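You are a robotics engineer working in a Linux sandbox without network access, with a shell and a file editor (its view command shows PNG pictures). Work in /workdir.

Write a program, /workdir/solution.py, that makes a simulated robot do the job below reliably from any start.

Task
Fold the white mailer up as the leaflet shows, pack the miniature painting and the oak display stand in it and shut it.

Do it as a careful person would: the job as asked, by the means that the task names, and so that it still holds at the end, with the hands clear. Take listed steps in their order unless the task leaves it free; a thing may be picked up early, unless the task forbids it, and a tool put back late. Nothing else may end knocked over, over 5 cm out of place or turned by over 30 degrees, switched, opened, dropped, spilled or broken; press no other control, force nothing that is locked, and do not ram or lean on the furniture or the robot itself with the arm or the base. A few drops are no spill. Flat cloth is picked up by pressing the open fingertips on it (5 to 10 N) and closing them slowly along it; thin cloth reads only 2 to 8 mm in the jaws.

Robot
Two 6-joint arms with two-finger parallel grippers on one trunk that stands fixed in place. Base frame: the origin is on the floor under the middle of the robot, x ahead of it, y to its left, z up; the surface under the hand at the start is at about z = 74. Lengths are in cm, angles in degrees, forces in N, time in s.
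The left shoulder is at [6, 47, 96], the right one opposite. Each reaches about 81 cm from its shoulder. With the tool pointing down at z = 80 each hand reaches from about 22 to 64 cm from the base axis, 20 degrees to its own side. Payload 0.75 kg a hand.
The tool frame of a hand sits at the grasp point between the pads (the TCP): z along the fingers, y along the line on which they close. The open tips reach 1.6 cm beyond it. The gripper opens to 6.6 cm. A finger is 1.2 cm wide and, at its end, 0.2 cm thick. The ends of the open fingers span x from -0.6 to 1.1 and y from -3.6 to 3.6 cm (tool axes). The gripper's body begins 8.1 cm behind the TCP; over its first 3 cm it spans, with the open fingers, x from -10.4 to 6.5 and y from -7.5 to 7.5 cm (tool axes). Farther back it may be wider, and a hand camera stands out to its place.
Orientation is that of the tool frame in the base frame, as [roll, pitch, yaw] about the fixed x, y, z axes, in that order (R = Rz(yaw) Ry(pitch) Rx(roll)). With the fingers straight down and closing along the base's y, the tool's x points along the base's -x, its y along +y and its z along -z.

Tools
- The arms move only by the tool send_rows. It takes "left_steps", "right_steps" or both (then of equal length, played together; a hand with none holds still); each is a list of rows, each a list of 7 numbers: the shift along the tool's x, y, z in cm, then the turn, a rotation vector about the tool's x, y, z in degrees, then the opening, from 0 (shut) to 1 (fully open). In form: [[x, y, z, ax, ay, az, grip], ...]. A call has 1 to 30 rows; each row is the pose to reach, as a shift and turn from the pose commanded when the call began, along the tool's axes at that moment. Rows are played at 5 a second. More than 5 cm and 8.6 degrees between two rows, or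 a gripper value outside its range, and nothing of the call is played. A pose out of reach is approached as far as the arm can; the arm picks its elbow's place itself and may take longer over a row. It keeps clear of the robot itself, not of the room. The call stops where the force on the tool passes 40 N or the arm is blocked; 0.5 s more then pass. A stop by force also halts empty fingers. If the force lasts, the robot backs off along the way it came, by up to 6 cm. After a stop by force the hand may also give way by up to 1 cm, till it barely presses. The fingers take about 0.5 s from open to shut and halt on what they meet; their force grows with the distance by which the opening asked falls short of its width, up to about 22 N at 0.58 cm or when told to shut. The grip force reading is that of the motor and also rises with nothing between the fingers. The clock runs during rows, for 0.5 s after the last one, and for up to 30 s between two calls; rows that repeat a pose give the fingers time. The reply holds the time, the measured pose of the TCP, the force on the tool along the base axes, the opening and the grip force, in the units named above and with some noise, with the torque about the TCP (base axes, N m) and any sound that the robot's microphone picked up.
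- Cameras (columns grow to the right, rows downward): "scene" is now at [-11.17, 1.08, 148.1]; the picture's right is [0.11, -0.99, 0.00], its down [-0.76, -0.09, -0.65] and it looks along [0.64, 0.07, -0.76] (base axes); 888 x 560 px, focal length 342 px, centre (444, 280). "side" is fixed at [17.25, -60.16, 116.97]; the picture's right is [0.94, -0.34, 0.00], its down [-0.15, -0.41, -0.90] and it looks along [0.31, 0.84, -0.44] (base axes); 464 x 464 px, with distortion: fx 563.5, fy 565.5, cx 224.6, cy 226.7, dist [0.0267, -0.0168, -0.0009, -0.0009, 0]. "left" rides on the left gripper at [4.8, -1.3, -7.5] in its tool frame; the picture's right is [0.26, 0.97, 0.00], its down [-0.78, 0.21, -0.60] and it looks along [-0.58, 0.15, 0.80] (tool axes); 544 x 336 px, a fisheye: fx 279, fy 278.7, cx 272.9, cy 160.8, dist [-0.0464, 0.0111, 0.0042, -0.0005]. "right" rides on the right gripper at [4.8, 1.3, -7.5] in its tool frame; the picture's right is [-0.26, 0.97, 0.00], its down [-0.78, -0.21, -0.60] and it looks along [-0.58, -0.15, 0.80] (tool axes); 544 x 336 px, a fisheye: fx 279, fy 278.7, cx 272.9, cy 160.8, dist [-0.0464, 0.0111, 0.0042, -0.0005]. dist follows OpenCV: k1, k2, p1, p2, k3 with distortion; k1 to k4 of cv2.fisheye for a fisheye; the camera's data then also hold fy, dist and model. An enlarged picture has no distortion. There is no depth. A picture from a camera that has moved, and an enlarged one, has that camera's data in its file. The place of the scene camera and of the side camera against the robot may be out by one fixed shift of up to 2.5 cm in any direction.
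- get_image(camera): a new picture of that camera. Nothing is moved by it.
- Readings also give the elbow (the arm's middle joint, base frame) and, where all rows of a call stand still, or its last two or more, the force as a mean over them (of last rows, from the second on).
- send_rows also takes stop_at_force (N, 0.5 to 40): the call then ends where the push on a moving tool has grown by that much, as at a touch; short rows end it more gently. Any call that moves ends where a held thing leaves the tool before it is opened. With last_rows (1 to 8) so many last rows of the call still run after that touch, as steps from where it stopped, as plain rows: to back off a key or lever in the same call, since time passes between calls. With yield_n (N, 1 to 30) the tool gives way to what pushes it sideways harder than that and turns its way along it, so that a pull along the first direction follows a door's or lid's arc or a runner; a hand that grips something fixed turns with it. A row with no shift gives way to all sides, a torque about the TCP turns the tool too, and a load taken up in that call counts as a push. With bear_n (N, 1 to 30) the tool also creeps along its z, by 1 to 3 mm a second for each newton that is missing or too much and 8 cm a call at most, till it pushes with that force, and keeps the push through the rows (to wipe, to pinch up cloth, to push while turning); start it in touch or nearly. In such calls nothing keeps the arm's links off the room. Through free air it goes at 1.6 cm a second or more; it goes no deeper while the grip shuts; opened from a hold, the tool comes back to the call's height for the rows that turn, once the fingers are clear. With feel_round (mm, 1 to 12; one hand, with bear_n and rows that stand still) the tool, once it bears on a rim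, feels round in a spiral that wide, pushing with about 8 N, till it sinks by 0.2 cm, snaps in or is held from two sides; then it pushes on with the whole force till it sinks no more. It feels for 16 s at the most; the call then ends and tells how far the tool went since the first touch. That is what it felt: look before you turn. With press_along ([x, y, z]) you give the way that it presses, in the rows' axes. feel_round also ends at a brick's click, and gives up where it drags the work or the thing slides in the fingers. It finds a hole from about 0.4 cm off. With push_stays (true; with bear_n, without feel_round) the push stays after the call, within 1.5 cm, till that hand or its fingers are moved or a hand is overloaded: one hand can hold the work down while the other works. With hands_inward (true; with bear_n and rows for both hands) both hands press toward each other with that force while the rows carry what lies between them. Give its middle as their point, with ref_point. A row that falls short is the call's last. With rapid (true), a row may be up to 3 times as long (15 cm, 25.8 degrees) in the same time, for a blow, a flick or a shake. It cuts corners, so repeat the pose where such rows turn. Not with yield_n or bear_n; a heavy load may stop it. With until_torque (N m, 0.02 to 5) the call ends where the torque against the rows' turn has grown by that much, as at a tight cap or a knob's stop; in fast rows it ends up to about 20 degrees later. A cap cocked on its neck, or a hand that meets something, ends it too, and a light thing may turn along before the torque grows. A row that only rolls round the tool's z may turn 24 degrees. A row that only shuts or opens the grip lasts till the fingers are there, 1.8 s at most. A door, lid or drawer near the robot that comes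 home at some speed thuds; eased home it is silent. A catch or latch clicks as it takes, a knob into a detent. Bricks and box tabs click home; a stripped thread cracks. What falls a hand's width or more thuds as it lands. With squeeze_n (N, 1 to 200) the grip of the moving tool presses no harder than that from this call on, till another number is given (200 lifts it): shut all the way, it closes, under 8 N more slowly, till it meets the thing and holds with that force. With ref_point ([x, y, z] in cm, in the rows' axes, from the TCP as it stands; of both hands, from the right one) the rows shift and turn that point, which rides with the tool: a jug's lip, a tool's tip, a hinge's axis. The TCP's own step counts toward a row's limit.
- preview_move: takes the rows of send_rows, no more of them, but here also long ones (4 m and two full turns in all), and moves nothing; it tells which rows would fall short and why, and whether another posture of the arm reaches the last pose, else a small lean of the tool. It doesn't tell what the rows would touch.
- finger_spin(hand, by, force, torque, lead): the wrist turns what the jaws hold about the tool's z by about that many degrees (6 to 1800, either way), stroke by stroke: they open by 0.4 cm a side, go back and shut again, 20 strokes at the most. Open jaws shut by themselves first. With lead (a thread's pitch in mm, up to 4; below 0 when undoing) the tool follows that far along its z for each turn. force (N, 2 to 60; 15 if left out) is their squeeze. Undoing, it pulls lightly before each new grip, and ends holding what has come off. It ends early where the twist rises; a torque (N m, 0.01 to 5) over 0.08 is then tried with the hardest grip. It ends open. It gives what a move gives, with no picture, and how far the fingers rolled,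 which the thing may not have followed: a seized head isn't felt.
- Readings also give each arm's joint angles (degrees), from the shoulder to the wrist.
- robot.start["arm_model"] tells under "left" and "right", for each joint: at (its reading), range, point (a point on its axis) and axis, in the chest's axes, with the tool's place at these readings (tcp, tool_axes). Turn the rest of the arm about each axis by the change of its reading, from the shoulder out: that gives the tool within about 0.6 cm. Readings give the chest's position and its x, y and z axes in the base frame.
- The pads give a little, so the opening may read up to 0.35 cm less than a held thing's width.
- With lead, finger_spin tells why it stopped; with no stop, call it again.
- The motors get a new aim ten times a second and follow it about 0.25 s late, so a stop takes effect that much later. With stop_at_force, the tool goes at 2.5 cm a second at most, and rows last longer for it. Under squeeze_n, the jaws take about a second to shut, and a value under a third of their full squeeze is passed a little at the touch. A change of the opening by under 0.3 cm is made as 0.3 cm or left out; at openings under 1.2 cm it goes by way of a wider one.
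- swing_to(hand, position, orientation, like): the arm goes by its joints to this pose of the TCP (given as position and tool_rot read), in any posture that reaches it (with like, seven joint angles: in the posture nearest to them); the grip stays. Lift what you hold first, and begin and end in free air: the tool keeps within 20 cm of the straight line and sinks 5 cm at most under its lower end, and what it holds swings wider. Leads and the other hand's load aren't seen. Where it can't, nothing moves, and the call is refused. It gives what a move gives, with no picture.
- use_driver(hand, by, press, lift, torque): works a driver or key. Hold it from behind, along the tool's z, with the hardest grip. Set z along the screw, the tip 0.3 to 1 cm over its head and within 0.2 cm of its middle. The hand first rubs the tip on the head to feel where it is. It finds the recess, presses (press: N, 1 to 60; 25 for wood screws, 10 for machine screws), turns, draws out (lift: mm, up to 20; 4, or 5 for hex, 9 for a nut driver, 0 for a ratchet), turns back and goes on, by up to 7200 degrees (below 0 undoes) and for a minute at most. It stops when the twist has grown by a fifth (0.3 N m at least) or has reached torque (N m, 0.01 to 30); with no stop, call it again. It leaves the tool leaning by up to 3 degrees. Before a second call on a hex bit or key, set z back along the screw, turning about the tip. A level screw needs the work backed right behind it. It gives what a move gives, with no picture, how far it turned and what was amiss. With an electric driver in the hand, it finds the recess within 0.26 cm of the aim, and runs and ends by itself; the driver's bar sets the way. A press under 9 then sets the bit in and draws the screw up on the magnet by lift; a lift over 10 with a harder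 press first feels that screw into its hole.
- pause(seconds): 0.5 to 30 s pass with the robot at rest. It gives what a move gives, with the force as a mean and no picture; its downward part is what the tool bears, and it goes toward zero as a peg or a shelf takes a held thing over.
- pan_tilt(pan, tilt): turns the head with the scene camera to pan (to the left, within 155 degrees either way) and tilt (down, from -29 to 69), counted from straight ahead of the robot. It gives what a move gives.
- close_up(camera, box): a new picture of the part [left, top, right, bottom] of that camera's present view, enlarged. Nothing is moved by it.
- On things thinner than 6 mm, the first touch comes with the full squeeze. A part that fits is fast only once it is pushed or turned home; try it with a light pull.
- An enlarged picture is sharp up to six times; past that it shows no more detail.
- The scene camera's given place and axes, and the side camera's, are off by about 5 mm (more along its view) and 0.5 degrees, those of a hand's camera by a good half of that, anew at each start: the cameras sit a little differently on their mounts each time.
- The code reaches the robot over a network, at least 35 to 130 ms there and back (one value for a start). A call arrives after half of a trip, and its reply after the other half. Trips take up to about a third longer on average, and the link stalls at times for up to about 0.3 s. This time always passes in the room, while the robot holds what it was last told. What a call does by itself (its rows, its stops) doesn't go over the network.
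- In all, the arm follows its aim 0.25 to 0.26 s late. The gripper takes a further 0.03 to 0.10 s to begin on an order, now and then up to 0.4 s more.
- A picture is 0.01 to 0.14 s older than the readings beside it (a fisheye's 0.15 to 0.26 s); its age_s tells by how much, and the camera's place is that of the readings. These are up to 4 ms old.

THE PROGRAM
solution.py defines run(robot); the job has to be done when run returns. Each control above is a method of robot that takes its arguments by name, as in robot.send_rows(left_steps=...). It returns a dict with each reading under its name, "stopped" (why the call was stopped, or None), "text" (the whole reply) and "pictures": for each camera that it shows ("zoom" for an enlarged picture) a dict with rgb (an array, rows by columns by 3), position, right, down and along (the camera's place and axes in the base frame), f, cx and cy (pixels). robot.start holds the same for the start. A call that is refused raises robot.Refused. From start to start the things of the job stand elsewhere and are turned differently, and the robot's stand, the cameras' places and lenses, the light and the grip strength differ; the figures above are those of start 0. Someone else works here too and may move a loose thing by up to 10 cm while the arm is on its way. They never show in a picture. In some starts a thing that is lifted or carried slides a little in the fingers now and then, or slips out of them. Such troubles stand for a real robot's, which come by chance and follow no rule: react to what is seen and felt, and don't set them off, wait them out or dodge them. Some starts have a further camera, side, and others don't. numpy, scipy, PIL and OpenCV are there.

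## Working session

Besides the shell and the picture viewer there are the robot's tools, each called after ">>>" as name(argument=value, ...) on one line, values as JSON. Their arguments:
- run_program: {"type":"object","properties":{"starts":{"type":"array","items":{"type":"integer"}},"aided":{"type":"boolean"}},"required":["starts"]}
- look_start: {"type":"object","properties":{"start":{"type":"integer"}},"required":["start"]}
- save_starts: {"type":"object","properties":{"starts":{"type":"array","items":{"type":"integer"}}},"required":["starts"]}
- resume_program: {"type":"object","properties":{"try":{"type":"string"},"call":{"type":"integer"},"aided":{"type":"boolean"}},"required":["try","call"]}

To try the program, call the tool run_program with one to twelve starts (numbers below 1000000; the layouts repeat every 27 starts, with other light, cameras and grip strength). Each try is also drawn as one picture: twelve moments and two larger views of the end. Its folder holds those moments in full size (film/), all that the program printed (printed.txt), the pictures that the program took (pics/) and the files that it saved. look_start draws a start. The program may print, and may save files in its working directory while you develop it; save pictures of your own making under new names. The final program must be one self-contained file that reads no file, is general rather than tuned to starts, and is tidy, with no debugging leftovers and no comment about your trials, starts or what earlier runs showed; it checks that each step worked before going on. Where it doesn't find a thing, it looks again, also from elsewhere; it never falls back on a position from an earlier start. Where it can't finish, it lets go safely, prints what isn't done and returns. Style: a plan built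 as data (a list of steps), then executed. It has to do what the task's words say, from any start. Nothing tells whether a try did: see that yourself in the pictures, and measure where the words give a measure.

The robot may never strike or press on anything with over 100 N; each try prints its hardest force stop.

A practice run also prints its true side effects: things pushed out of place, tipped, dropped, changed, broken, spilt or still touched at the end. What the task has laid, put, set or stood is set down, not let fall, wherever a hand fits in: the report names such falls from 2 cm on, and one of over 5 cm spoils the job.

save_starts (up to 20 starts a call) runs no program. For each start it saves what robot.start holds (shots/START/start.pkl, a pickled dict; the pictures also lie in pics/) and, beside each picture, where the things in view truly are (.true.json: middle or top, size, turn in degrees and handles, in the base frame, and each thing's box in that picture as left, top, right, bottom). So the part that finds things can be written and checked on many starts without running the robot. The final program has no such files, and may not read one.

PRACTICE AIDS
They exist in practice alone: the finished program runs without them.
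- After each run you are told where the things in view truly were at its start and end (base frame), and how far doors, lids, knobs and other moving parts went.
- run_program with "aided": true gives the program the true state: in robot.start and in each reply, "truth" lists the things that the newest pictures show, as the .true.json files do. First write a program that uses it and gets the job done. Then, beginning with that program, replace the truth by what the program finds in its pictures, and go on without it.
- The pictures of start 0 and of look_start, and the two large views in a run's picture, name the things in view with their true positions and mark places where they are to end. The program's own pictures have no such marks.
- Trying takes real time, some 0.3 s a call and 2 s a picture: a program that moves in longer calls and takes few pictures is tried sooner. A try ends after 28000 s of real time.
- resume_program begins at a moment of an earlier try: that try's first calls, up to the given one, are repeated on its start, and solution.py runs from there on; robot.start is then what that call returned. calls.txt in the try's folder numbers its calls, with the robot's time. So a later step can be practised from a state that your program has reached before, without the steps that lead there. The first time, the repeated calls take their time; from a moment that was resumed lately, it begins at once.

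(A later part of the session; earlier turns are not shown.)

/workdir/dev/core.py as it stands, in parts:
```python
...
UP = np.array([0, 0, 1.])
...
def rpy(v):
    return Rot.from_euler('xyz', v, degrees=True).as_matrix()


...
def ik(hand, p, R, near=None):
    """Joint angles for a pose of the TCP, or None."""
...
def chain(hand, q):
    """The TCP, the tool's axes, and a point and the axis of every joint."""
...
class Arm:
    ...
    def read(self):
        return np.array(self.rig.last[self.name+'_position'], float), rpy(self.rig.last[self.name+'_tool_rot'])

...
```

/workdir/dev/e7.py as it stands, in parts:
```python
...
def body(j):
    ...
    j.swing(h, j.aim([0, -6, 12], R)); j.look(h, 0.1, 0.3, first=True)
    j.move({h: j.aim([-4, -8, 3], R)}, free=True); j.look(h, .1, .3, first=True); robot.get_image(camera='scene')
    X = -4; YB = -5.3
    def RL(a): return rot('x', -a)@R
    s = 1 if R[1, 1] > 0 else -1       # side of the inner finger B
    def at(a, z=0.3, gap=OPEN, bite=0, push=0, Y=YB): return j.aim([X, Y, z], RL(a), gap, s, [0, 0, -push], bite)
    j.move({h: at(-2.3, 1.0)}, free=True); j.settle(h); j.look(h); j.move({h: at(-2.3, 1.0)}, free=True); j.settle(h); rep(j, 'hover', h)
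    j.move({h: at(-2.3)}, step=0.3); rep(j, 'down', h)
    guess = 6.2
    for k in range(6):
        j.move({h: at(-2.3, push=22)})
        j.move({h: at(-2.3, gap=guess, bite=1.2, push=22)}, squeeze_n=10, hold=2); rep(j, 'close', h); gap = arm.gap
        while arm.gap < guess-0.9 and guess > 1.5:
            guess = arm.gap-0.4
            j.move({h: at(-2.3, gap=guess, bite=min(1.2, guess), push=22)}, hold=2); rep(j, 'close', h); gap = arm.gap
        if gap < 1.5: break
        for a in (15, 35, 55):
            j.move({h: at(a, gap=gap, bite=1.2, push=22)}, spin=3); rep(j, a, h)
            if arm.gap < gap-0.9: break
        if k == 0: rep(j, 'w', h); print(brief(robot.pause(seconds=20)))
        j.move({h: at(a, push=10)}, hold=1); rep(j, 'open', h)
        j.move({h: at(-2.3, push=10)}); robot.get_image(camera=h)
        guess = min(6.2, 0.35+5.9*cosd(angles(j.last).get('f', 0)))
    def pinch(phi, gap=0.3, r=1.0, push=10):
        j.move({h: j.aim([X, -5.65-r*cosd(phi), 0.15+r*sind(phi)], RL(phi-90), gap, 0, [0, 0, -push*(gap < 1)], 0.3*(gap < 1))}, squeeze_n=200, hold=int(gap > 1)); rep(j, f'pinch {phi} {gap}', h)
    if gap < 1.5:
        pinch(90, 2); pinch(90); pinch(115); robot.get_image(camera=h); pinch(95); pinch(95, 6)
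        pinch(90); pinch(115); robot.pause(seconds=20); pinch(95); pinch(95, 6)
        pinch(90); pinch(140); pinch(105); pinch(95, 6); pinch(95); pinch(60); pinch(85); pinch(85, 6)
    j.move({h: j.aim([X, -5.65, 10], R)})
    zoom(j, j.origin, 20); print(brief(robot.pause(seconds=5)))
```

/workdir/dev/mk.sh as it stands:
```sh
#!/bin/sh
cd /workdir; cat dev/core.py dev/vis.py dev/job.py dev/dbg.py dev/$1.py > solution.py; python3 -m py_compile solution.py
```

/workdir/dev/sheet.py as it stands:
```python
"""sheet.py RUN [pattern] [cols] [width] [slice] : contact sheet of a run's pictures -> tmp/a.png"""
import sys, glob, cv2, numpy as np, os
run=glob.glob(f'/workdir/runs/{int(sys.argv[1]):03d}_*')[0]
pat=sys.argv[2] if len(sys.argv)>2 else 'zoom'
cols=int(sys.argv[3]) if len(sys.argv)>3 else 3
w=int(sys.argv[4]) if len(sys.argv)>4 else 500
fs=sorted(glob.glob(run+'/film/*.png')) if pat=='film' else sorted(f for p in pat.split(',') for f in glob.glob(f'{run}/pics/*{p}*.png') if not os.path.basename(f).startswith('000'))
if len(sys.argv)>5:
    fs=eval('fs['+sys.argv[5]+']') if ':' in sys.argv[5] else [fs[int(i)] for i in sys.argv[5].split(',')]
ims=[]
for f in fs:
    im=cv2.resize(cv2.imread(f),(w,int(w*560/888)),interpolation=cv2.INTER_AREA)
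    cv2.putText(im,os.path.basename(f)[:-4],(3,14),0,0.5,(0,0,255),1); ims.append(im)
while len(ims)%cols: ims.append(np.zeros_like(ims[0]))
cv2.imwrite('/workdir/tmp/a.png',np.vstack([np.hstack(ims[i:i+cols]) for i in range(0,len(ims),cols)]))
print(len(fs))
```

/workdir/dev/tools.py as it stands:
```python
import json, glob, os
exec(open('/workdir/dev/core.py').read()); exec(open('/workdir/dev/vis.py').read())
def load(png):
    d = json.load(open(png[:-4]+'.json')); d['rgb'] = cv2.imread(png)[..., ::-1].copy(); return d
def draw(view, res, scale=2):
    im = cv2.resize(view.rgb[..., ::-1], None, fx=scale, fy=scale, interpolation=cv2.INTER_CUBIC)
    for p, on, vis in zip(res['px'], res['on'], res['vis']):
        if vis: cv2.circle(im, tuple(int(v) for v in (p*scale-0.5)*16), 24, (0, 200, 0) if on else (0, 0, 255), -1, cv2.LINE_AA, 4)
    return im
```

>>> run_program(starts=[4], aided=true)

```text
start 4: the program crashed; ended at 91 s after 44 calls; force stops 0; side effects: none; picture: runs/023_start4/film.png
truly, at the start (base frame, cm): white mailer middle [36.2, 12.9, 74.1], turned -126.0 degrees; miniature painting middle [35.5, 42.6, 74.9], turned -35.0 degrees; white mailer inside top [36.5, 12.7, 74.3], turned -126.0 degrees; oak display stand middle [43.8, -13.6, 74.8], turned -30.0 degrees; white mailer right wall top middle [27.1, 0.2, 74.1], turned to 0.0 degrees (shut 90.0, open 0.0); white mailer right outer wall middle [29.0, 2.9, 74.1], turned to -0.0 degrees (shut 90.0, open 0.0); white mailer right inner wall middle [25.2, -2.4, 74.1], turned to 0.0 degrees (shut 90.0, open 0.0); white mailer right back ear middle [36.4, -1.4, 74.1], turned to 0.0 degrees (shut 90.0, open 0.0); white mailer right front ear middle [22.6, 8.5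, 74.1], turned to -0.0 degrees (shut 90.0, open 0.0); white mailer right lid wing middle [44.1, -5.5, 74.1], turned to 0.0 degrees (shut 90.0, open 0.0); white mailer back wall middle [43.2, 7.9, 74.1], turned to -0.0 degrees (shut 90.0, open 0.0); white mailer front wall middle [29.2, 17.9, 74.1], turned to 0.0 degrees (shut 90.0, open 0.0); white mailer lid middle [50.1, 3.0, 74.1], turned to -0.0 degrees (shut 90.0, open 0.0); white mailer left front ear middle [36.0, 27.2, 74.1], turned to -0.0 degrees (shut 90.0, open 0.0); white mailer left inner wall middle [47.2, 28.2, 74.1], turned to 0.0 degrees (shut 90.0, open 0.0); white mailer left wall top middle [45.3, 25.6, 74.1], turned to 0.0 degrees (shut 90.0, open 0.0)
truly, at the end (base frame, cm): white mailer middle [37.1, 12.3, 74.2], turned -127.0 degrees; miniature painting middle [35.5, 42.6, 74.9], turned -35.0 degrees; white mailer inside top [37.4, 12.1, 74.3], turned -127.0 degrees; oak display stand middle [43.8, -13.6, 74.8], turned -30.0 degrees; white mailer front wall middle [30.2, 17.4, 74.2], turned to 0.4 degrees (shut 90.0, open 0.0); white mailer left front ear middle [37.2, 26.6, 74.2], turned to 0.0 degrees (shut 90.0, open 0.0); white mailer left outer wall middle [44.4, 22.2, 74.2], turned to -0.0 degrees (shut 90.0, open 0.0); white mailer left wall top middle [46.4, 24.8, 74.2], turned to 0.0 degrees (shut 90.0, open 0.0); white mailer back wall middle [44.0, 7.2, 74.2], turned to -0.0 degrees (shut 90.0, open 0.0); white mailer right front ear middle [23.4, 8.2, 74.2], turned to 0.0 degrees (shut 90.0, open 0.0); white mailer left inner wall middle [48.3, 27.4, 74.2], turned to 0.0 degrees (shut 90.0, open 0.0); white mailer left back ear middle [50.7, 16.5, 74.2], turned to 0.0 degrees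 (shut 90.0, open 0.0); white mailer right outer wall middle [29.7, 2.5, 74.2], turned to -0.0 degrees (shut 90.0, open 0.0); white mailer right wall top middle [27.8, -0.2, 74.2], turned to 0.0 degrees (shut 90.0, open 0.0); white mailer right back ear middle [37.0, -2.0, 74.2], turned to 0.0 degrees (shut 90.0, open 0.0); white mailer lid middle [50.7, 2.1, 74.2], turned to 0.0 degrees (shut 90.0, open 0.0)
truly, parts that move: white mailer right wall top turns from 90 (shut) to 0 (open) degrees: 0 at the start, 0 to 0 on the way, 0 at the end; white mailer right outer wall turns from 90 (shut) to 0 (open) degrees: -0 at the start, -0 to -0 on the way, -0 at the end; white mailer right inner wall turns from 90 (shut) to 0 (open) degrees: 0 at the start, 0 to 0 on the way, 0 at the end; white mailer right back ear turns from 90 (shut) to 0 (open) degrees: 0 at the start, 0 to 0 on the way, 0 at the end; white mailer right front ear turns from 90 (shut) to 0 (open) degrees: -0 at the start, -0 to -0 on the way, 0 at the end; white mailer right lid wing turns from 90 (shut) to 0 (open) degrees: 0 at the start, 0 to 0 on the way, 0 at the end; white mailer back wall turns from 90 (shut) to 0 (open) degrees: -0 at the start, -0 to -0 on the way, -0 at the end; white mailer front wall turns from 90 (shut) to 0 (open) degrees: 0 at the start, 0 to 0.5 on the way, 0.4 at the end
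] dR[ 2.26 -0.22  0.2 ] gap 5.96 g0 F[ 1.  7. -4.] box 37.1,12.3,-127 
pinch 90 0.3 l: [-3.86 -5.04  2.54] miss[0.14 0.61 1.39] dR[ 2.32 -0.3   0.5 ] gap 0.0 g20 F[ 1. 15. -7.] box 37.1,12.3,-127 
pinch 115 0.3 l: [-3.79 -4.22  2.73] miss[0.21 1.01 1.68] dR[ 2.76 -0.22 -0.1 ] gap 0.0 g20 F[ -1. -16.   3.] box 37.1,12.3,-127 
pinch 95 0.3 l: [-3.86 -4.77  2.58] miss[0.14 0.8  1.43] dR[ 1.98 -0.17  0.3 ] gap 0.0 g20 F[ 2. 15. -6.] box 37.1,12.3,-127 
pinch 95 6 l: [-3.9  -4.78  2.54] miss[0.1  0.78 1.39] dR[ 2.15 -0.41  0.2 ] gap 5.98 g0 F[ 1.  6. -4.] box 37.1,12.3,-127 
pinch 90 0.3 l: [-3.88 -4.94  2.61] miss[0.12 0.71 1.46] dR[ 2.23 -0.36  0.4 ] gap 0.0 g21 F[ 0. 13. -7.] box 37.1,12.3,-127 
pinch 140 0.3 l: [-3.91 -3.81  2.44] miss[0.09 1.08 1.65] dR[ 2.76 -0.22  0.2 ] gap 0.0 g21 F[ -2. -24.   4.] box 37.1,12.3,-127 
pinch 105 0.3 l: [-3.9  -4.59  2.48] miss[0.1  0.81 1.37] dR[ 2.26 -0.22  0.4 ] gap 0.0 g20 F[ 1. 16. -6.] box 37.1,12.3,-127 
pinch 95 6 l: [-3.76 -4.26  3.49] miss[0.24 1.31 2.34] dR[ 3.57 -0.5   0.3 ] gap 5.99 g0 F[ 1. 16. -6.] box 37.1,12.3,-127 
pinch 95 0.3 l: [-3.84 -4.96  2.65] miss[0.16 0.6  1.5 ] dR[ 2.1  -0.33  0.2 ] gap 0.0 g21 F[1. 2. 4.] box 37.1,12.3,-127 
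Traceback (most recent call last):
  File "solution.py", line 500, in run
    try: body(j)
         ~~~~^^^
  File "solution.py", line 534, in body
    pinch(90); pinch(140); pinch(105); pinch(95, 6); pinch(95); pinch(60); pinch(85); pinch(85, 6)
                                                                ~~~~~^^^^
  File "solution.py", line 530, in pinch
    j.move({h: j.aim([X, -5.65-r*cosd(phi), 0.15+r*sind(phi)], RL(phi-90), gap, 0, [0, 0, -push*(gap < 1)], 0.3*(gap < 1))}, squeeze_n=200, hold=int(gap > 1)); rep(j, f'pinch {phi} {gap}', h)
    ~~~~~~^^^^^^^^^^^^^^^^^^^^^^^^^^^^^^^^^^^^^^^^^^^^^^^^^^^^^^^^^^^^^^^^^^^^^^^^^^^^^^^^^^^^^^^^^^^^^^^^^^^^^^^^^^^^^^^^^^^^^^^^^^^^^^^^^^^^^^^^^^^^^^^^^^^^
  File "solution.py", line 185, in move
    plans = {arm: arm.rows(aims[arm][1:]) for arm in ways}; before = {arm: arm.joints() for arm in ways}
                  ~~~~~~~~^^^^^^^^^^^^^^^
  File "solution.py", line 155, in rows
    raise Failed(f'the {self.name} hand cannot reach {aim.at.round(1)}')
<run_path>.Failed: the left hand cannot reach [33.6 19.7 75. ]
```

```bash
cd /workdir; head -16 runs/023_start4/printed.txt | cut -c1-220; python3 dev/sheet.py 23 left 3 520; grep -n "" runs/023_start4/calls.txt | head -30 | cut -c1-200
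```

```text
left mount [-0.15 -0.04 -0.  ] 1.0
right mount [ 0.03 -0.04 -0.25] 1.0
look left [-0.07 -0.17  0.12 -1.51  1.36 -1.45] [  36.2    12.91 -126.  ] {} 105 196
look left [-0.12 -0.22  0.02 -1.21  0.94 -1.11] [  36.21   12.91 -126.01] {} 90 150
look left [-0.11 -0.21 -0.02 -1.03  0.86 -1.09] [  36.19   12.87 -125.97] {} 96 143
hover l: [-3.96 -5.19  1.05] miss[0.04 0.11 0.05] dR[ 0.2 -0.1 -0.2] gap 6.59 g0 F[ 0.  8. -0.] box 36.2,12.9,-126 
down l: [-4.02 -5.26  0.29] miss[-0.02  0.04 -0.01] dR[0.1 0.2 0.3] gap 6.59 g0 F[-1. -5. 12.] box 36.4,12.8,-126 
close l: [-4.02 -5.35  0.31] miss[-0.02 -0.05  0.01] dR[-0.28  0.04  0.1 ] gap 5.99 g10 F[ -3. -16.  37.] box 36.3,12.8,-126 
15 l: [-4.03 -5.65  0.81] miss[-0.03 -0.35  0.51] dR[0.58 0.05 0.  ] gap 4.73 g0 F[  0. -14.   3.] box 36.5,12.6,-126 
w l: [-4.03 -5.65  0.81] miss[-0.03 -0.35  0.51] dR[0.58 0.05 0.  ] gap 4.73 g0 F[  0. -14.   3.] box 36.5,12.6,-126 
box 36.5,12.6,-126 
open l: [-3.91 -4.53  1.74] miss[0.09 0.77 1.44] dR[ 2.23 -0.36  0.1 ] gap 6.58 g0 F[ 1. 14. -7.] box 36.5,12.6,-126 
close l: [-4.02 -5.9   0.53] miss[-0.02 -0.6   0.23] dR[0.08 0.06 0.2 ] gap 5.0 g0 F[ -1. -13.   3.] box 36.7,12.5,-126 
close l: [-3.96 -5.88  0.62] miss[ 0.04 -0.58  0.32] dR[ 0.14 -0.02  0.  ] gap 3.46 g0 F[ -1. -12.   3.] box 37.1,12.3,-127 
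close l: [-4.04 -5.87  0.63] miss[-0.04 -0.57  0.33] dR[ 0.24  0.18 -0.1 ] gap 1.88 g0 F[-2. -9.  5.] box 37.1,12.3,-127 
close l: [-3.91 -5.67  0.55] miss[ 0.09 -0.37  0.25] dR[ 0.42 -0.07 -0.1 ] gap 0.55 g0 F[ -2. -12.   4.] box 37.1,12.3,-127 
6
1:1 0.1 s get_image
2:2 0.5 s get_image
3:3 2.6 s swing_to
4:4 4.6 s swing_to
5:5 4.7 s get_image
6:6 6.7 s send_rows
7:7 6.8 s get_image
8:8 7.0 s get_image
9:9 7.9 s send_rows
10:10 8.8 s send_rows
11:11 8.9 s get_image
12:12 9.8 s send_rows
13:13 10.7 s send_rows
14:14 11.5 s send_rows
15:15 12.4 s send_rows
16:16 13.6 s send_rows
17:17 14.9 s send_rows
18:18 16.1 s send_rows
19:19 19.0 s send_rows
20:20 39.6 s pause
21:21 40.9 s send_rows
22:22 42.3 s send_rows
23:23 42.4 s get_image
24:24 43.5 s send_rows
25:25 44.7 s send_rows
26:26 46.0 s send_rows
27:27 47.3 s send_rows
28:28 48.6 s send_rows
29:29 50.0 s send_rows
30:30 50.9 s send_rows
```

View /workdir/tmp/a.png

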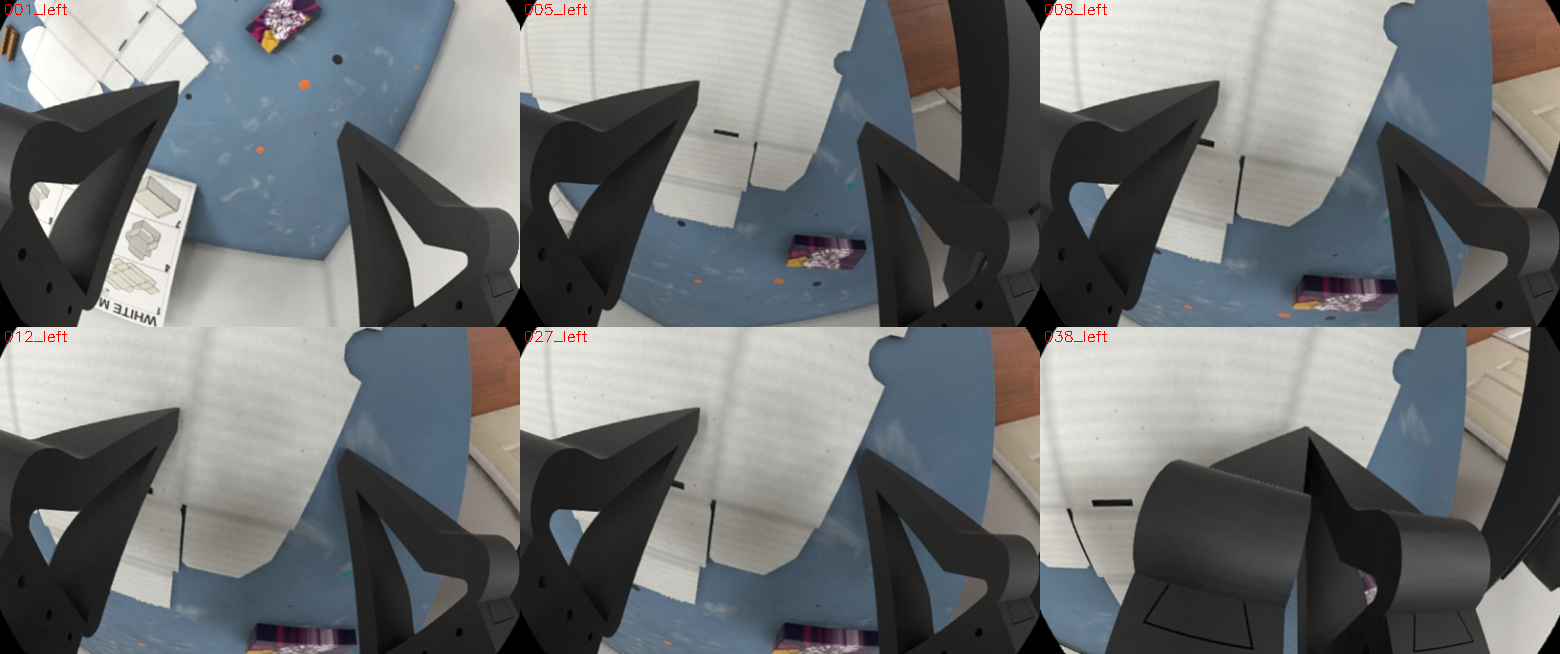

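```bash
cd /workdir; cat > solution.py <<'E'
def run(robot):
    print(robot.start['text'], robot.start['stopped'], [k for k in robot.start if k not in ('text',)])
    r = robot.preview_move(left_steps=[[0,0,0,0,0,0,0.7]]); print(r['text'])
    r = robot.send_rows(left_steps=[[0,0,0,0,0,0,5/6.6]]); print(r['text'][:900])
    r = robot.send_rows(left_steps=[[0,0,0,0,0,0,5/6.6]]); print(r['text'][:900])
E
python3 - <<'E'
import pickle,numpy as np
np.set_printoptions(precision=2,suppress=True,linewidth=200)
T=pickle.load(open('/workdir/runs/023_start4/trace.pkl','rb'))
for c,r in T[4:12]: print(r['time'],c['left'][0],r['left_position'],r['left_contact_force'],r['left_finger_gap'],r['stopped'])
E
```

```text
10.7 [32.16 21.35 77.58] [31.74, 21.72, 76.37] [8.9, -9.7, -6.0] 6.59 None
11.5 [32.6  20.92 77.96] [31.9, 21.61, 76.57] [-2.7, 1.9, -9.9] 6.59 None
12.4 [32.03 21.44 77.17] [31.88, 21.56, 76.55] [6.5, -4.8, -0.3] 6.59 None
13.6 [31.99 21.45 75.83] [31.84, 21.62, 75.8] [-3.6, 4.3, 12.1] 6.59 None
14.9 [31.   22.44 74.43] [31.84, 21.63, 75.79] [-2.4, 3.9, 28.4] 6.59 None
16.1 [31.14 22.39 74.  ] [32.02, 21.5, 75.85] [-11.1, 11.6, 37.3] 5.99 None
19.0 [31.87 21.86 74.91] [32.74, 21.01, 77.0] [-11.7, 8.1, 3.3] 4.73 None
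40.9 [32.21 21.37 76.94] [32.8, 20.83, 78.07] [10.3, -9.1, -7.2] 6.58 None
```

>>> resume_program(try="023_start4", call=19)

```text
start 4: the program ran to its end; ended at 22 s after 3 calls; force stops 0; side effects: none; picture: runs/024_start4/film.png
truly, at the start (base frame, cm): white mailer middle [36.2, 12.9, 74.1], turned -126.0 degrees; miniature painting middle [35.5, 42.6, 74.9], turned -35.0 degrees; white mailer inside top [36.5, 12.7, 74.3], turned -126.0 degrees; oak display stand middle [43.8, -13.6, 74.8], turned -30.0 degrees; white mailer right wall top middle [27.1, 0.2, 74.1], turned to 0.0 degrees (shut 90.0, open 0.0); white mailer right outer wall middle [29.0, 2.9, 74.1], turned to -0.0 degrees (shut 90.0, open 0.0); white mailer right inner wall middle [25.2, -2.4, 74.1], turned to 0.0 degrees (shut 90.0, open 0.0); white mailer right back ear middle [36.4, -1.4, 74.1], turned to 0.0 degrees (shut 90.0, open 0.0); white mailer right front ear middle [22.6, 8.5, 74.1], turned to -0.0 degrees (shut 90.0, open 0.0); white mailer right lid wing middle [44.1, -5.5, 74.1], turned to 0.0 degrees (shut 90.0, open 0.0); white mailer back wall middle [43.2, 7.9, 74.1], turned to -0.0 degrees (shut 90.0, open 0.0); white mailer front wall middle [29.2, 17.9, 74.1], turned to 0.0 degrees (shut 90.0, open 0.0); white mailer lid middle [50.1, 3.0, 74.1], turned to -0.0 degrees (shut 90.0, open 0.0); white mailer left front ear middle [36.0, 27.2, 74.1], turned to -0.0 degrees (shut 90.0, open 0.0); white mailer left inner wall middle [47.2, 28.2, 74.1], turned to 0.0 degrees (shut 90.0, open 0.0); white mailer left wall top middle [45.3, 25.6, 74.1], turned to 0.0 degrees (shut 90.0, open 0.0)
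truly, at the end (base frame, cm): white mailer middle [36.5, 12.6, 74.2], turned -126.0 degrees; miniature painting middle [35.5, 42.6, 74.9], turned -35.0 degrees; white mailer inside top [36.8, 12.4, 74.3], turned -126.0 degrees; oak display stand middle [43.8, -13.6, 74.8], turned -30.0 degrees; white mailer front wall middle [29.5, 17.7, 74.2], turned to 0.5 degrees (shut 90.0, open 0.0); white mailer left front ear middle [36.3, 26.9, 74.2], turned to 0.0 degrees (shut 90.0, open 0.0); white mailer left outer wall middle [43.7, 22.6, 74.2], turned to -0.0 degrees (shut 90.0, open 0.0); white mailer left wall top middle [45.6, 25.3, 74.1], turned to 0.0 degrees (shut 90.0, open 0.0); white mailer right front ear middle [22.9, 8.3, 74.2], turned to 0.0 degrees (shut 90.0, open 0.0); white mailer left inner wall middle [47.5, 27.9, 74.2], turned to 0.0 degrees (shut 90.0, open 0.0); white mailer back wall middle [43.5, 7.6, 74.2], turned to -0.0 degrees (shut 90.0, open 0.0); white mailer left back ear middle [50.1, 17.0, 74.2], turned to 0.0 degrees (shut 90.0, open 0.0); white mailer right outer wall middle [29.3, 2.7, 74.2], turned to 0.0 degrees (shut 90.0, open 0.0); white mailer right wall top middle [27.4, 0.0, 74.2], turned to 0.0 degrees (shut 90.0, open 0.0); white mailer right back ear middle [36.6, -1.6, 74.2], turned to 0.0 degrees (shut 90.0, open 0.0); white mailer right inner wall middle [25.5, -2.6, 74.2], turned to -0.0 degrees (shut 90.0, open 0.0)
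truly, parts that move: white mailer right wall top turns from 90 (shut) to 0 (open) degrees: 0 at the start, 0 to 0 on the way, 0 at the end; white mailer right outer wall turns from 90 (shut) to 0 (open) degrees: -0 at the start, -0 to -0 on the way, 0 at the end; white mailer right inner wall turns from 90 (shut) to 0 (open) degrees: 0 at the start, 0 to 0 on the way, -0 at the end; white mailer right back ear turns from 90 (shut) to 0 (open) degrees: 0 at the start, 0 to 0 on the way, 0 at the end; white mailer right front ear turns from 90 (shut) to 0 (open) degrees: -0 at the start, -0 to -0 on the way, 0 at the end; white mailer right lid wing turns from 90 (shut) to 0 (open) degrees: 0 at the start, 0 to 0 on the way, 0 at the end; white mailer back wall turns from 90 (shut) to 0 (open) degrees: -0 at the start, -0 to -0 on the way, -0 at the end; white mailer front wall turns from 90 (shut) to 0 (open) degrees: 0 at the start, 0 to 0.5 on the way, 0.5 at the end
per_force: 0.1
right_joint angles: [42.2, -2.2, 0.0, 110.8, 0.0, 73.0, 42.3]
right_elbow: [9.59, -43.81, 126.19]
left joints allow a turn about the tool's z of: [270.0, -70.0]
chest position: [0.01, -0.01, 95.99]
chest axes: [[1.0, 0.0, 0.0], [0.0, 1.0, 0.0], [0.0, 0.0, 1.0]]
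head pan, tilt: [32.6, 52.9] None ['stopped', 'time', 'left_position', 'left_tool_rot', 'left_contact_force', 'left_torque', 'left_finger_gap', 'left_gripper_force', 'left_joint angles', 'left_elbow', 'right_position', 'right_tool_rot', 'right_contact_force', 'right_torque', 'right_finger_gap', 'right_gripper_force', 'right_joint angles', 'right_elbow', "left joints allow a turn about the tool's z of", 'chest position', 'chest axes', 'head pan, tilt', 'pictures', 'arm_model']
every row is in reach
time: 20.9
left_position: [32.76, 20.99, 77.01]
left_tool_rot: [165.7, 1.3, -124.8]
left_contact_force: [-4.4, 4.1, -0.6]
left_mean force: [-3.2, 2.55, -0.36]
left_torque: [-0.23, -0.32, -0.05]
left_finger_gap: 5.03
left_gripper_force: 0.1
left_joint angles: [43.7, 33.1, 0.0, 102.8, 1.1, 58.5, 98.3]
left_elbow: [21.5, 32.2, 117.89]
right_position: [30.22, -25.07, 96.66]
right_tool_rot: [-178.9, -1.2, 179.8]
right_contact_force: [-0.5, -0.6, 0.5]
right_mean force: [0.08, -0.5, 0.32]
right_torque: [0.02, 0.12, -0.01]
right_finger_gap: 6.59
right_gripper_force: 0.1
right_joint angles: [42.2, -2.2, 0.0, 110.8, 0.0, 73.0, 42.3]
right_elbow: [9.59, -43.81, 126.19]
left joints allow a turn about the tool's z of: [270.0, -70.0]
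chest position: [0.01, -0.01, 95.99]
chest axes: [[1.0, 0.0, 0.0], [0.0, 1.0, 0.0], [0.0, 0.0, 1.0]]
head pan, tilt: [32.6, 52.9]
time: 21.7
left_position: [32.77, 20.99, 77.01]
left_tool_rot: [165.7, 1.3, -124.8]
left_contact_force: [-4.4, 3.9, -0.2]
left_mean force: [-4.4, 3.69, -0.57]
left_torque: [-0.19, -0.33, -0.03]
left_finger_gap: 5.03
left_gripper_force: 0.0
left_joint angles: [43.7, 33.1, 0.0, 102.8, 1.1, 58.5, 98.3]
left_elbow: [21.5, 32.2, 117.89]
right_position: [30.22, -25.07, 96.66]
right_tool_rot: [-178.9, -1.2, 179.8]
right_contact_force: [0.8, -0.4, 0.5]
right_mean force: [0.32, -0.53, 0.41]
right_torque: [0.02, 0.12, -0.01]
right_finger_gap: 6.59
right_gripper_force: 0.2
right_joint angles: [42.2, -2.2, 0.0, 110.8, 0.0, 73.0, 42.3]
right_elbow: [9.59, -43.81, 126.19]
left joints allow a turn about the tool's z of: [270.0, -70.0]
chest position: [0.01, -0.01, 95.99]
chest axes: [[1.0, 0.0, 0.0], [0.0, 1.0, 0.0], [0.0, 0.0, 1.0]]
head pan, tilt: [32.6, 52.9]
```

```bash
cd /workdir; cat > tmp/t8.py <<'E'
exec(open('/workdir/dev/tools.py').read()); import pickle,sys
np.set_printoptions(precision=3,suppress=True,linewidth=200)
rows=[]
for run,n in (('022_start4',99),('023_start4',10)):
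    T=pickle.load(open(f'/workdir/runs/{run}/trace.pkl','rb'))[:n]
    for c,r in T:
        if r['stopped']: continue
        h='left'; raw=np.delete(np.array(r[h+'_joint angles']),2)
        q=ik(h,np.array(r[h+'_position']),rpy(r[h+'_tool_rot']),raw); qc=ik(h,*c[h],raw)
        p,R,pts,ax=chain(h,q); F=np.array(r[h+'_contact_force']); M=np.array(r[h+'_torque'])*100
        tau=-(np.sum(np.cross(p-pts,F)*ax,1)+ax@M)
        lev=np.sum(np.cross(pts[3]+9*R[:,2]-R[:,0]-pts,-UP)*ax,1)
        rows.append((qc-q,tau,lev))
d,tau,lev=map(np.array,zip(*rows))
for j in range(6):
    A=np.column_stack([tau[:,j],-lev[:,j]]) if 0<j<5 else tau[:,j:j+1]
    x=np.linalg.lstsq(A,d[:,j],rcond=None)[0]
    print(j,'K',1/x[0],'sag',x[1:],'res',(A@x-d[:,j]).std(),'range',d[:,j].min(),d[:,j].max(), 'lev',lev[:,j].min(),lev[:,j].max())
E
python3 tmp/t8.py
```

```text
0 K 617.0322630216442 sag [] res 0.22518007861130798 range -0.5435258858938141 1.0760452206540947 lev 0.0 0.0
1 K 288.74855041555116 sag [0.018] res 1.0950538657442883 range -2.5313435635668213 3.263247900681563 lev 35.51009126254106 50.24939986247438
2 K 838.4535398306552 sag [-0.001] res 0.3060204991764535 range -1.0203346401600015 1.4300391446934668 lev 17.19250697169224 25.518731270992497
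3 K 165.23726923367707 sag [-0.027] res 0.26934423164229854 range -1.082527501068654 0.5160269533741371 lev -2.4717224624251077 0.9975205585925706
4 K -2303.6862994758503 sag [-0.043] res 0.46044077342672607 range -1.2041457039256045 0.7647001904989281 lev -6.880250780574098 0.12852152244216275
5 K 56.35927677787083 sag [] res 0.40567468500774995 range -0.795649243254644 1.387517277035613 lev -0.8121487450686053 0.06623746406608294
```

```bash
cd /workdir; cat >> tmp/t8.py <<'E'
np.set_printoptions(precision=2,suppress=True,linewidth=200)
for i in list(range(0,22))+list(range(len(d)-10,len(d))): print(i,d[i],tau[i].round())
E
python3 tmp/t8.py | tail -32
```

```text
0 [ 0.2  -0.22 -0.31 -0.48 -0.66  0.87] [  27. -122. -489.  -11. -314.   -7.]
1 [-0.08 -0.25  0.43  0.35 -0.62 -0.33] [-40. 468. 344. -13.  35.   1.]
2 [-0.14 -0.51  0.7   0.41 -0.61 -0.49] [-22. 481. 491.  -4. 121.   3.]
3 [ 1.08  1.42 -0.16  0.52 -0.4   1.39] [ 242.  628. -178.   79. -348.   27.]
4 [ 0.65 -1.11  0.06  0.45 -0.42  0.48] [123. 371. 509.  57. 203.  17.]
5 [-0.12 -2.53  0.52 -0.12 -0.32 -0.16] [ 27. -55. 419.   5. 261.  -5.]
6 [-0.54 -0.52  0.43 -0.01 -0.3  -0.67] [ 12. 245. 210.   1.  30.  -9.]
7 [-0.43 -2.52  0.23  0.04  0.26 -0.22] [ -41. -110.  360.    5.  266.    3.]
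8 [-0.37 -2.46 -0.37 -0.24  0.16  0.21] [  -1. -354. -245.  -20.  -19.   -4.]
9 [-0.35 -2.41  0.48 -0.23 -0.18 -0.19] [-104.  -57.  409.  -38.  285.   -9.]
10 [-0.24 -0.2  -0.43 -0.35 -0.33 -0.2 ] [ -18.   15. -304.  -26. -219.   -7.]
11 [-0.17 -0.91 -0.38 -0.27 -0.12  0.17] [   8.  -92. -221.  -10. -105.   -0.]
12 [-0.15 -1.88 -0.38 -0.07 -0.39 -0.19] [  14. -236. -129.  -12.  -37.   -8.]
13 [-0.15 -1.73 -0.39  0.24 -0.07  0.1 ] [ 12. -83.  98.  -5.  59.  -8.]
14 [-0.02  0.28 -0.04 -0.3  -0.74  0.36] [   6.  314.  -77.  -16. -174.    0.]
15 [ 0.02  2.53  0.62  0.16 -0.34  0.21] [   4. 1233.  485.  -11.  -75.   18.]
16 [ 0.08  2.38 -0.   -0.    0.63  0.23] [  20.  604.   92.   -3. -144.   -0.]
17 [-0.23  0.99 -0.68 -0.07  0.72  0.23] [-128.  -77. -479.   27. -326.    3.]
18 [-0.25  1.03 -0.73  0.23  0.54  0.11] [-203. -115. -476.   48. -372.   -8.]
19 [-0.   -1.    0.33 -0.15 -0.35 -0.03] [221. 240. 535. -43. 363.   2.]
20 [ 0.32 -0.14  0.42 -0.84 -0.26  0.81] [ -1. 350. 506. -12. 174.  -6.]
21 [0.04 2.71 0.23 0.06 0.3  0.06] [  34.  782.  157.  -10. -136.    7.]
42 [ 0.02 -0.09  0.45 -0.39 -0.59  0.59] [  5. 189. 179.  -8.  19.  -8.]
43 [ 0.29  0.01  0.69 -0.21 -1.15  0.45] [ 22. 229. 209.  -3.  34. -10.]
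44 [ 0.21 -1.37  0.56 -0.16 -0.74  0.36] [ 56.  29. 306.  21. 144.  -2.]
45 [-0.03 -2.09  0.55  0.35 -0.72 -0.68] [ -0. -89. 259.  -6. 159.  -8.]
46 [-0.21 -2.06  0.32  0.46 -0.35 -0.71] [-13.   6. 439. -12. 223. -11.]
47 [-0.16 -1.92 -0.47  0.45 -0.01 -0.53] [ -26. -383. -286.   -5.  -32.    6.]
48 [-0.05 -1.25  0.55  0.   -0.56 -0.01] [ 34. 106. 309.  27. 119.   8.]
49 [-0.05 -0.02 -0.03  0.18 -0.58 -0.41] [  29.  267.  -93.  -11. -161.   -8.]
50 [ 0.03  1.89  0.62  0.07 -0.03 -0.12] [ 45. 923. 291.  -4. -83.  -6.]
51 [-0.01  2.8   0.37  0.05 -0.19 -0.23] [  21. 1122.   39.    2. -211.   -5.]
```

```bash
cd /workdir; cat > tmp/t8.py <<'E'
exec(open('/workdir/dev/tools.py').read()); import pickle,sys
np.set_printoptions(precision=3,suppress=True,linewidth=200)
rows=[]
for run,n in (('022_start4',99),('023_start4',10)):
    T=pickle.load(open(f'/workdir/runs/{run}/trace.pkl','rb'))[:n]
    for c,r in T:
        if r['stopped']: continue
        h='left'; raw=np.delete(np.array(r[h+'_joint angles']),2)
        q=ik(h,np.array(r[h+'_position']),rpy(r[h+'_tool_rot']),raw); qc=ik(h,*c[h],raw)
        p,R,pts,ax=chain(h,q); F=np.array(r[h+'_contact_force']); M=np.array(r[h+'_torque'])*100
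        lev=np.sum(np.cross(pts[3]+9*R[:,2]-R[:,0]-pts,-UP)*ax,1)
        rows.append((qc-q,-np.sum(np.cross(p-pts,F)*ax,1),-ax@M,lev))
d,tf,tm,lev=map(np.array,zip(*rows))
for j in range(6):
    A=np.column_stack([tf[:,j],tm[:,j],-lev[:,j]])
    x=np.linalg.lstsq(A,d[:,j],rcond=None)[0]
    print(j,'K',1/x[:2],'sag',x[2:],'res',(A@x-d[:,j]).std(),'std',d[:,j].std())
for j in range(6):
    A=np.column_stack([d,lev[:,1],lev[:,2],lev[:,4]]); x=np.linalg.lstsq(A,(tf+tm)[:,j],rcond=None)[0]; print(j,x.round(),(A@x-(tf+tm)[:,j]).std().round())
E
python3 tmp/t8.py | tail -32
```

```text
0 K [  664.52  -1276.799] sag [0.] res 0.22483000070215484 std 0.28538757276106064
1 K [313.994  56.068] sag [0.016] res 0.8374248331446718 std 1.779020032813287
2 K [801.66  539.301] sag [-0.001] res 0.30517632443361664 std 0.5099436642276138
3 K [169.096 122.22 ] sag [-0.044] res 0.26702756440959186 std 0.3255497585830563
4 K [4002.313  177.124] sag [-0.045] res 0.4285679443467735 std 0.4582611350013825
5 K [-3.259e+15  5.583e+01] sag [0.031] res 0.4059906389567641 std 0.43571266028072586
0 [285. -17.  65.  19.   2. -65. -10.  21. -17.] 66.0
1 [ 168.  206.  333.   64.  -26. -161.    7.   -0.   36.] 125.0
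2 [ 416.  -37.  592.  -65.  265. -227.   -6.   18.   18.] 151.0
3 [ 8. -1. -4. 54. 13. 34.  2. -5.  4.] 17.0
4 [ 221.  -92.  321.  -16.  208. -101.  -14.   28.   -8.] 88.0
5 [ 3.  0.  5. 16.  1.  9. -1.  2. -2.] 6.0
```

```bash
cd /workdir
sed -i 's/push=22/push=14/g; s/push=10)}, hold=1/push=6)}, hold=1/; s/at(-2.3, push=10)/at(-2.3, push=6)/; s/pinch(95); pinch(60); pinch(85); pinch(85, 6)/pinch(95); pinch(70); pinch(85); pinch(85, 6)/; s/guess = 6.2$/guess = 6.0/; s/min(6.2, 0.35/min(6.0, 0.1/' dev/e7.py; dev/mk.sh e7
```

```text
(no output)
```

>>> run_program(starts=[4], aided=true)

```text
start 4: the program ran to its end; ended at 96 s after 61 calls; force stops 1, the hardest at 40 N; side effects: none; picture: runs/025_start4/film.png
truly, at the start (base frame, cm): white mailer middle [36.2, 12.9, 74.1], turned -126.0 degrees; miniature painting middle [35.5, 42.6, 74.9], turned -35.0 degrees; white mailer inside top [36.5, 12.7, 74.3], turned -126.0 degrees; oak display stand middle [43.8, -13.6, 74.8], turned -30.0 degrees; white mailer right wall top middle [27.1, 0.2, 74.1], turned to 0.0 degrees (shut 90.0, open 0.0); white mailer right outer wall middle [29.0, 2.9, 74.1], turned to -0.0 degrees (shut 90.0, open 0.0); white mailer right inner wall middle [25.2, -2.4, 74.1], turned to 0.0 degrees (shut 90.0, open 0.0); white mailer right back ear middle [36.4, -1.4, 74.1], turned to 0.0 degrees (shut 90.0, open 0.0); white mailer right front ear middle [22.6, 8.5, 74.1], turned to -0.0 degrees (shut 90.0, open 0.0); white mailer right lid wing middle [44.1, -5.5, 74.1], turned to 0.0 degrees (shut 90.0, open 0.0); white mailer back wall middle [43.2, 7.9, 74.1], turned to -0.0 degrees (shut 90.0, open 0.0); white mailer front wall middle [29.2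, 17.9, 74.1], turned to 0.0 degrees (shut 90.0, open 0.0); white mailer lid middle [50.1, 3.0, 74.1], turned to -0.0 degrees (shut 90.0, open 0.0); white mailer left front ear middle [36.0, 27.2, 74.1], turned to -0.0 degrees (shut 90.0, open 0.0); white mailer left inner wall middle [47.2, 28.2, 74.1], turned to 0.0 degrees (shut 90.0, open 0.0); white mailer left wall top middle [45.3, 25.6, 74.1], turned to 0.0 degrees (shut 90.0, open 0.0)
truly, at the end (base frame, cm): white mailer middle [36.3, 12.3, 74.2], turned -126.0 degrees; miniature painting middle [35.5, 42.6, 74.9], turned -35.0 degrees; white mailer inside top [36.6, 12.1, 74.3], turned -126.0 degrees; oak display stand middle [43.8, -13.6, 74.8], turned -30.0 degrees; white mailer front wall middle [29.8, 17.0, 75.9], turned to 36.9 degrees (shut 90.0, open 0.0); white mailer left front ear middle [36.6, 26.3, 75.8], turned to 0.0 degrees (shut 90.0, open 0.0); white mailer left outer wall middle [43.4, 22.3, 74.2], turned to 0.1 degrees (shut 90.0, open 0.0); white mailer left wall top middle [45.4, 25.0, 74.2], turned to -0.0 degrees (shut 90.0, open 0.0); white mailer left inner wall middle [47.2, 27.6, 74.2], turned to 0.0 degrees (shut 90.0, open 0.0); white mailer back wall middle [43.3, 7.3, 74.2], turned to -0.0 degrees (shut 90.0, open 0.0); white mailer right front ear middle [23.2, 7.6, 75.8], turned to 0.0 degrees (shut 90.0, open 0.0); white mailer left back ear middle [49.9, 16.7, 74.2], turned to 0.2 degrees (shut 90.0, open 0.0); white mailer right outer wall middle [29.1, 2.3, 74.2], turned to 0.2 degrees (shut 90.0, open 0.0); white mailer right wall top middle [27.2, -0.3, 74.2], turned to 0.0 degrees (shut 90.0, open 0.0); white mailer right back ear middle [36.5, -1.9, 74.2], turned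 to 0.1 degrees (shut 90.0, open 0.0); white mailer lid middle [50.1, 2.4, 74.1], turned to 0.0 degrees (shut 90.0, open 0.0)
truly, parts that move: white mailer right wall top turns from 90 (shut) to 0 (open) degrees: 0 at the start, 0 to 0 on the way, 0 at the end; white mailer right outer wall turns from 90 (shut) to 0 (open) degrees: -0 at the start, -0 to 0.2 on the way, 0.2 at the end; white mailer right inner wall turns from 90 (shut) to 0 (open) degrees: 0 at the start, 0 to 0 on the way, 0 at the end; white mailer right back ear turns from 90 (shut) to 0 (open) degrees: 0 at the start, 0 to 0.1 on the way, 0.1 at the end; white mailer right front ear turns from 90 (shut) to 0 (open) degrees: -0 at the start, -0 to -0 on the way, 0 at the end; white mailer right lid wing turns from 90 (shut) to 0 (open) degrees: 0 at the start, 0 to 0 on the way, 0 at the end; white mailer back wall turns from 90 (shut) to 0 (open) degrees: -0 at the start, -0.1 to -0 on the way, -0 at the end; white mailer front wall turns from 90 (shut) to 0 (open) degrees: 0 at the start, 0 to 72.3 on the way, 36.9 at the end
 f=58
open l: [-4.18 -5.55  0.4 ] miss[-0.18 -0.25  0.1 ] dR[-0.68  0.25  0.  ] gap 6.45 g0 F[ 0. 21.  1.] box 36.2,12.9,-126 f=32
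close l: [-3.9  -5.49  0.3 ] miss[ 0.1  -0.19  0.  ] dR[-0.02 -0.14 -0.2 ] gap 4.75 g8 F[ 0. -7. 22.] box 36.3,12.8,-126 f=30
15 l: [-4.06 -5.56  0.32] miss[-0.06 -0.26  0.02] dR[0.58 0.05 0.1 ] gap 3.77 g9 F[-2. -6. 15.] box 36.2,12.8,-126 f=60
open l: [-4.01 -5.25  0.31] miss[-0.01  0.05  0.01] dR[0.58 0.05 0.2 ] gap 6.58 g0 F[ 1. 15.  0.] box 36.4,12.6,-126 f=32
  ! ['stopped in row 2 (left hand): the force on the tool passed its limit at 40 N (the readings are from after the stop); the commanded pose is now the measured one']
close l: [-3.82 -8.22  0.16] miss[0. 0. 0.] dR[0. 0. 0.] gap 6.03 g0 F[ 2.  6. -2.] box 36.4,12.6,-126 f=32
15 l: [-3.92 -5.6   0.3 ] miss[ 0.08 -0.3   0.  ] dR[ 0.14 -0.02 -0.1 ] gap 5.39 g10 F[ -2. -11.  14.] box 36.2,12.8,-126 f=32
35 l: [-4.02 -5.62  0.42] miss[-0.02 -0.32  0.12] dR[0.2 0.4 0.5] gap 5.26 g11 F[ -1. -11.  12.] box 36.2,12.8,-126 f=52
55 l: [-3.96 -5.56  0.62] miss[ 0.04 -0.26  0.32] dR[0.43 0.44 0.1 ] gap 5.1 g6 F[ -0. -16.  13.] box 36.1,12.8,-126 f=72
open l: [-3.96 -5.58  0.41] miss[ 0.04 -0.28  0.11] dR[-0.71  0.47  0.2 ] gap 6.57 g0 F[ 3. 24. -6.] box 36.1,12.8,-126 f=35
close l: [-3.92 -5.73  0.32] miss[ 0.08 -0.43  0.02] dR[ 0.08  0.06 -0.1 ] gap 4.21 g3 F[-1. -4. 12.] box 36.0,12.9,-126 f=38
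15 l: [-4.12 -5.86  0.34] miss[-0.12 -0.56  0.04] dR[0.29 0.46 0.1 ] gap 3.12 g4 F[ -2. -11.  12.] box 35.9,13.0,-126 f=69
open l: [-4.07 -5.32  0.36] miss[-0.07 -0.02  0.06] dR[0.44 0.07 0.1 ] gap 6.59 g0 F[ 2. 15. -4.] box 36.4,12.6,-125 f=36
close l: [-4.09 -5.54  0.29] miss[-0.09 -0.24 -0.01] dR[0.08 0.06 0.  ] gap 4.35 g5 F[-0. -5. 12.] box 36.2,12.7,-125 f=36
15 l: [-4.29 -5.82  0.34] miss[-0.29 -0.52  0.04] dR[0.51 0.49 0.4 ] gap 3.19 g4 F[ -2. -10.  11.] box 35.9,12.9,-125 f=67
open l: [-4.11 -5.4   0.35] miss[-0.11 -0.1   0.05] dR[0.38 0.16 0.  ] gap 6.59 g0 F[ 1. 14. -4.] box 36.3,12.5,-125 f=35
close l: [-4.05 -5.49  0.31] miss[-0.05 -0.19  0.01] dR[ 0.28 -0.04 -0.1 ] gap 4.19 g4 F[ 1. -6. 12.] box 36.2,12.6,-125 f=39
  ! ['stopped in row 6 (left hand): the held thing left the tool; the commanded pose is now the measured one']
15 l: [-4.17 -7.42  0.74] miss[0. 0. 0.] dR[0. 0. 0.] gap 3.02 g0 F[-0. -2.  2.] box 35.6,12.8,-125 f=71
open l: [-4.1  -5.14  0.36] miss[-0.1   0.16  0.06] dR[ 0.62 -0.17 -0.2 ] gap 6.59 g0 F[ 1. 14. -5.] box 36.3,12.3,-126 f=37
box 36.3,12.3,-126 f=37
```

```bash
cd /workdir; head -16 runs/025_start4/printed.txt | tail -11 | cut -c1-220
```

```text
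hover l: [-3.92 -5.2   1.06] miss[0.08 0.1  0.06] dR[ 0.22  0.04 -0.3 ] gap 6.59 g0 F[-0.  8. -4.] box 36.2,12.9,-126 
down l: [-3.91 -5.32  0.32] miss[ 0.09 -0.02  0.02] dR[ 0.08  0.06 -0.3 ] gap 6.57 g0 F[ -1. -12.  11.] box 36.2,12.9,-126 
close l: [-3.93 -5.35  0.28] miss[ 0.07 -0.05 -0.02] dR[-0.54  0.23 -0.3 ] gap 6.12 g10 F[ -3. -21.  29.] box 36.2,12.9,-126 
15 l: [-4.14 -5.31  0.33] miss[-0.14 -0.01  0.03] dR[ 0.04  0.28 -0.1 ] gap 6.06 g10 F[ -2. -16.  23.] box 36.2,12.9,-126 f=18
35 l: [-4.22 -5.68  0.42] miss[-0.22 -0.38  0.12] dR[-0.49  0.51 -0.2 ] gap 5.57 g10 F[-2. -1. 20.] box 36.2,12.9,-126 f=38
55 l: [-4.17 -5.55  0.45] miss[-0.17 -0.25  0.15] dR[-0.57  0.95  0.  ] gap 5.57 g9 F[ -2. -13.  20.] box 36.2,12.9,-126 f=58
w l: [-4.17 -5.55  0.45] miss[-0.17 -0.25  0.15] dR[-0.57  0.95  0.  ] gap 5.57 g9 F[ -2. -13.  20.] box 36.2,12.9,-126 f=58
box 36.2,12.9,-126 f=58
open l: [-4.18 -5.55  0.4 ] miss[-0.18 -0.25  0.1 ] dR[-0.68  0.25  0.  ] gap 6.45 g0 F[ 0. 21.  1.] box 36.2,12.9,-126 f=32
close l: [-3.9  -5.49  0.3 ] miss[ 0.1  -0.19  0.  ] dR[-0.02 -0.14 -0.2 ] gap 4.75 g8 F[ 0. -7. 22.] box 36.3,12.8,-126 f=30
15 l: [-4.06 -5.56  0.32] miss[-0.06 -0.26  0.02] dR[0.58 0.05 0.1 ] gap 3.77 g9 F[-2. -6. 15.] box 36.2,12.8,-126 f=60
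```

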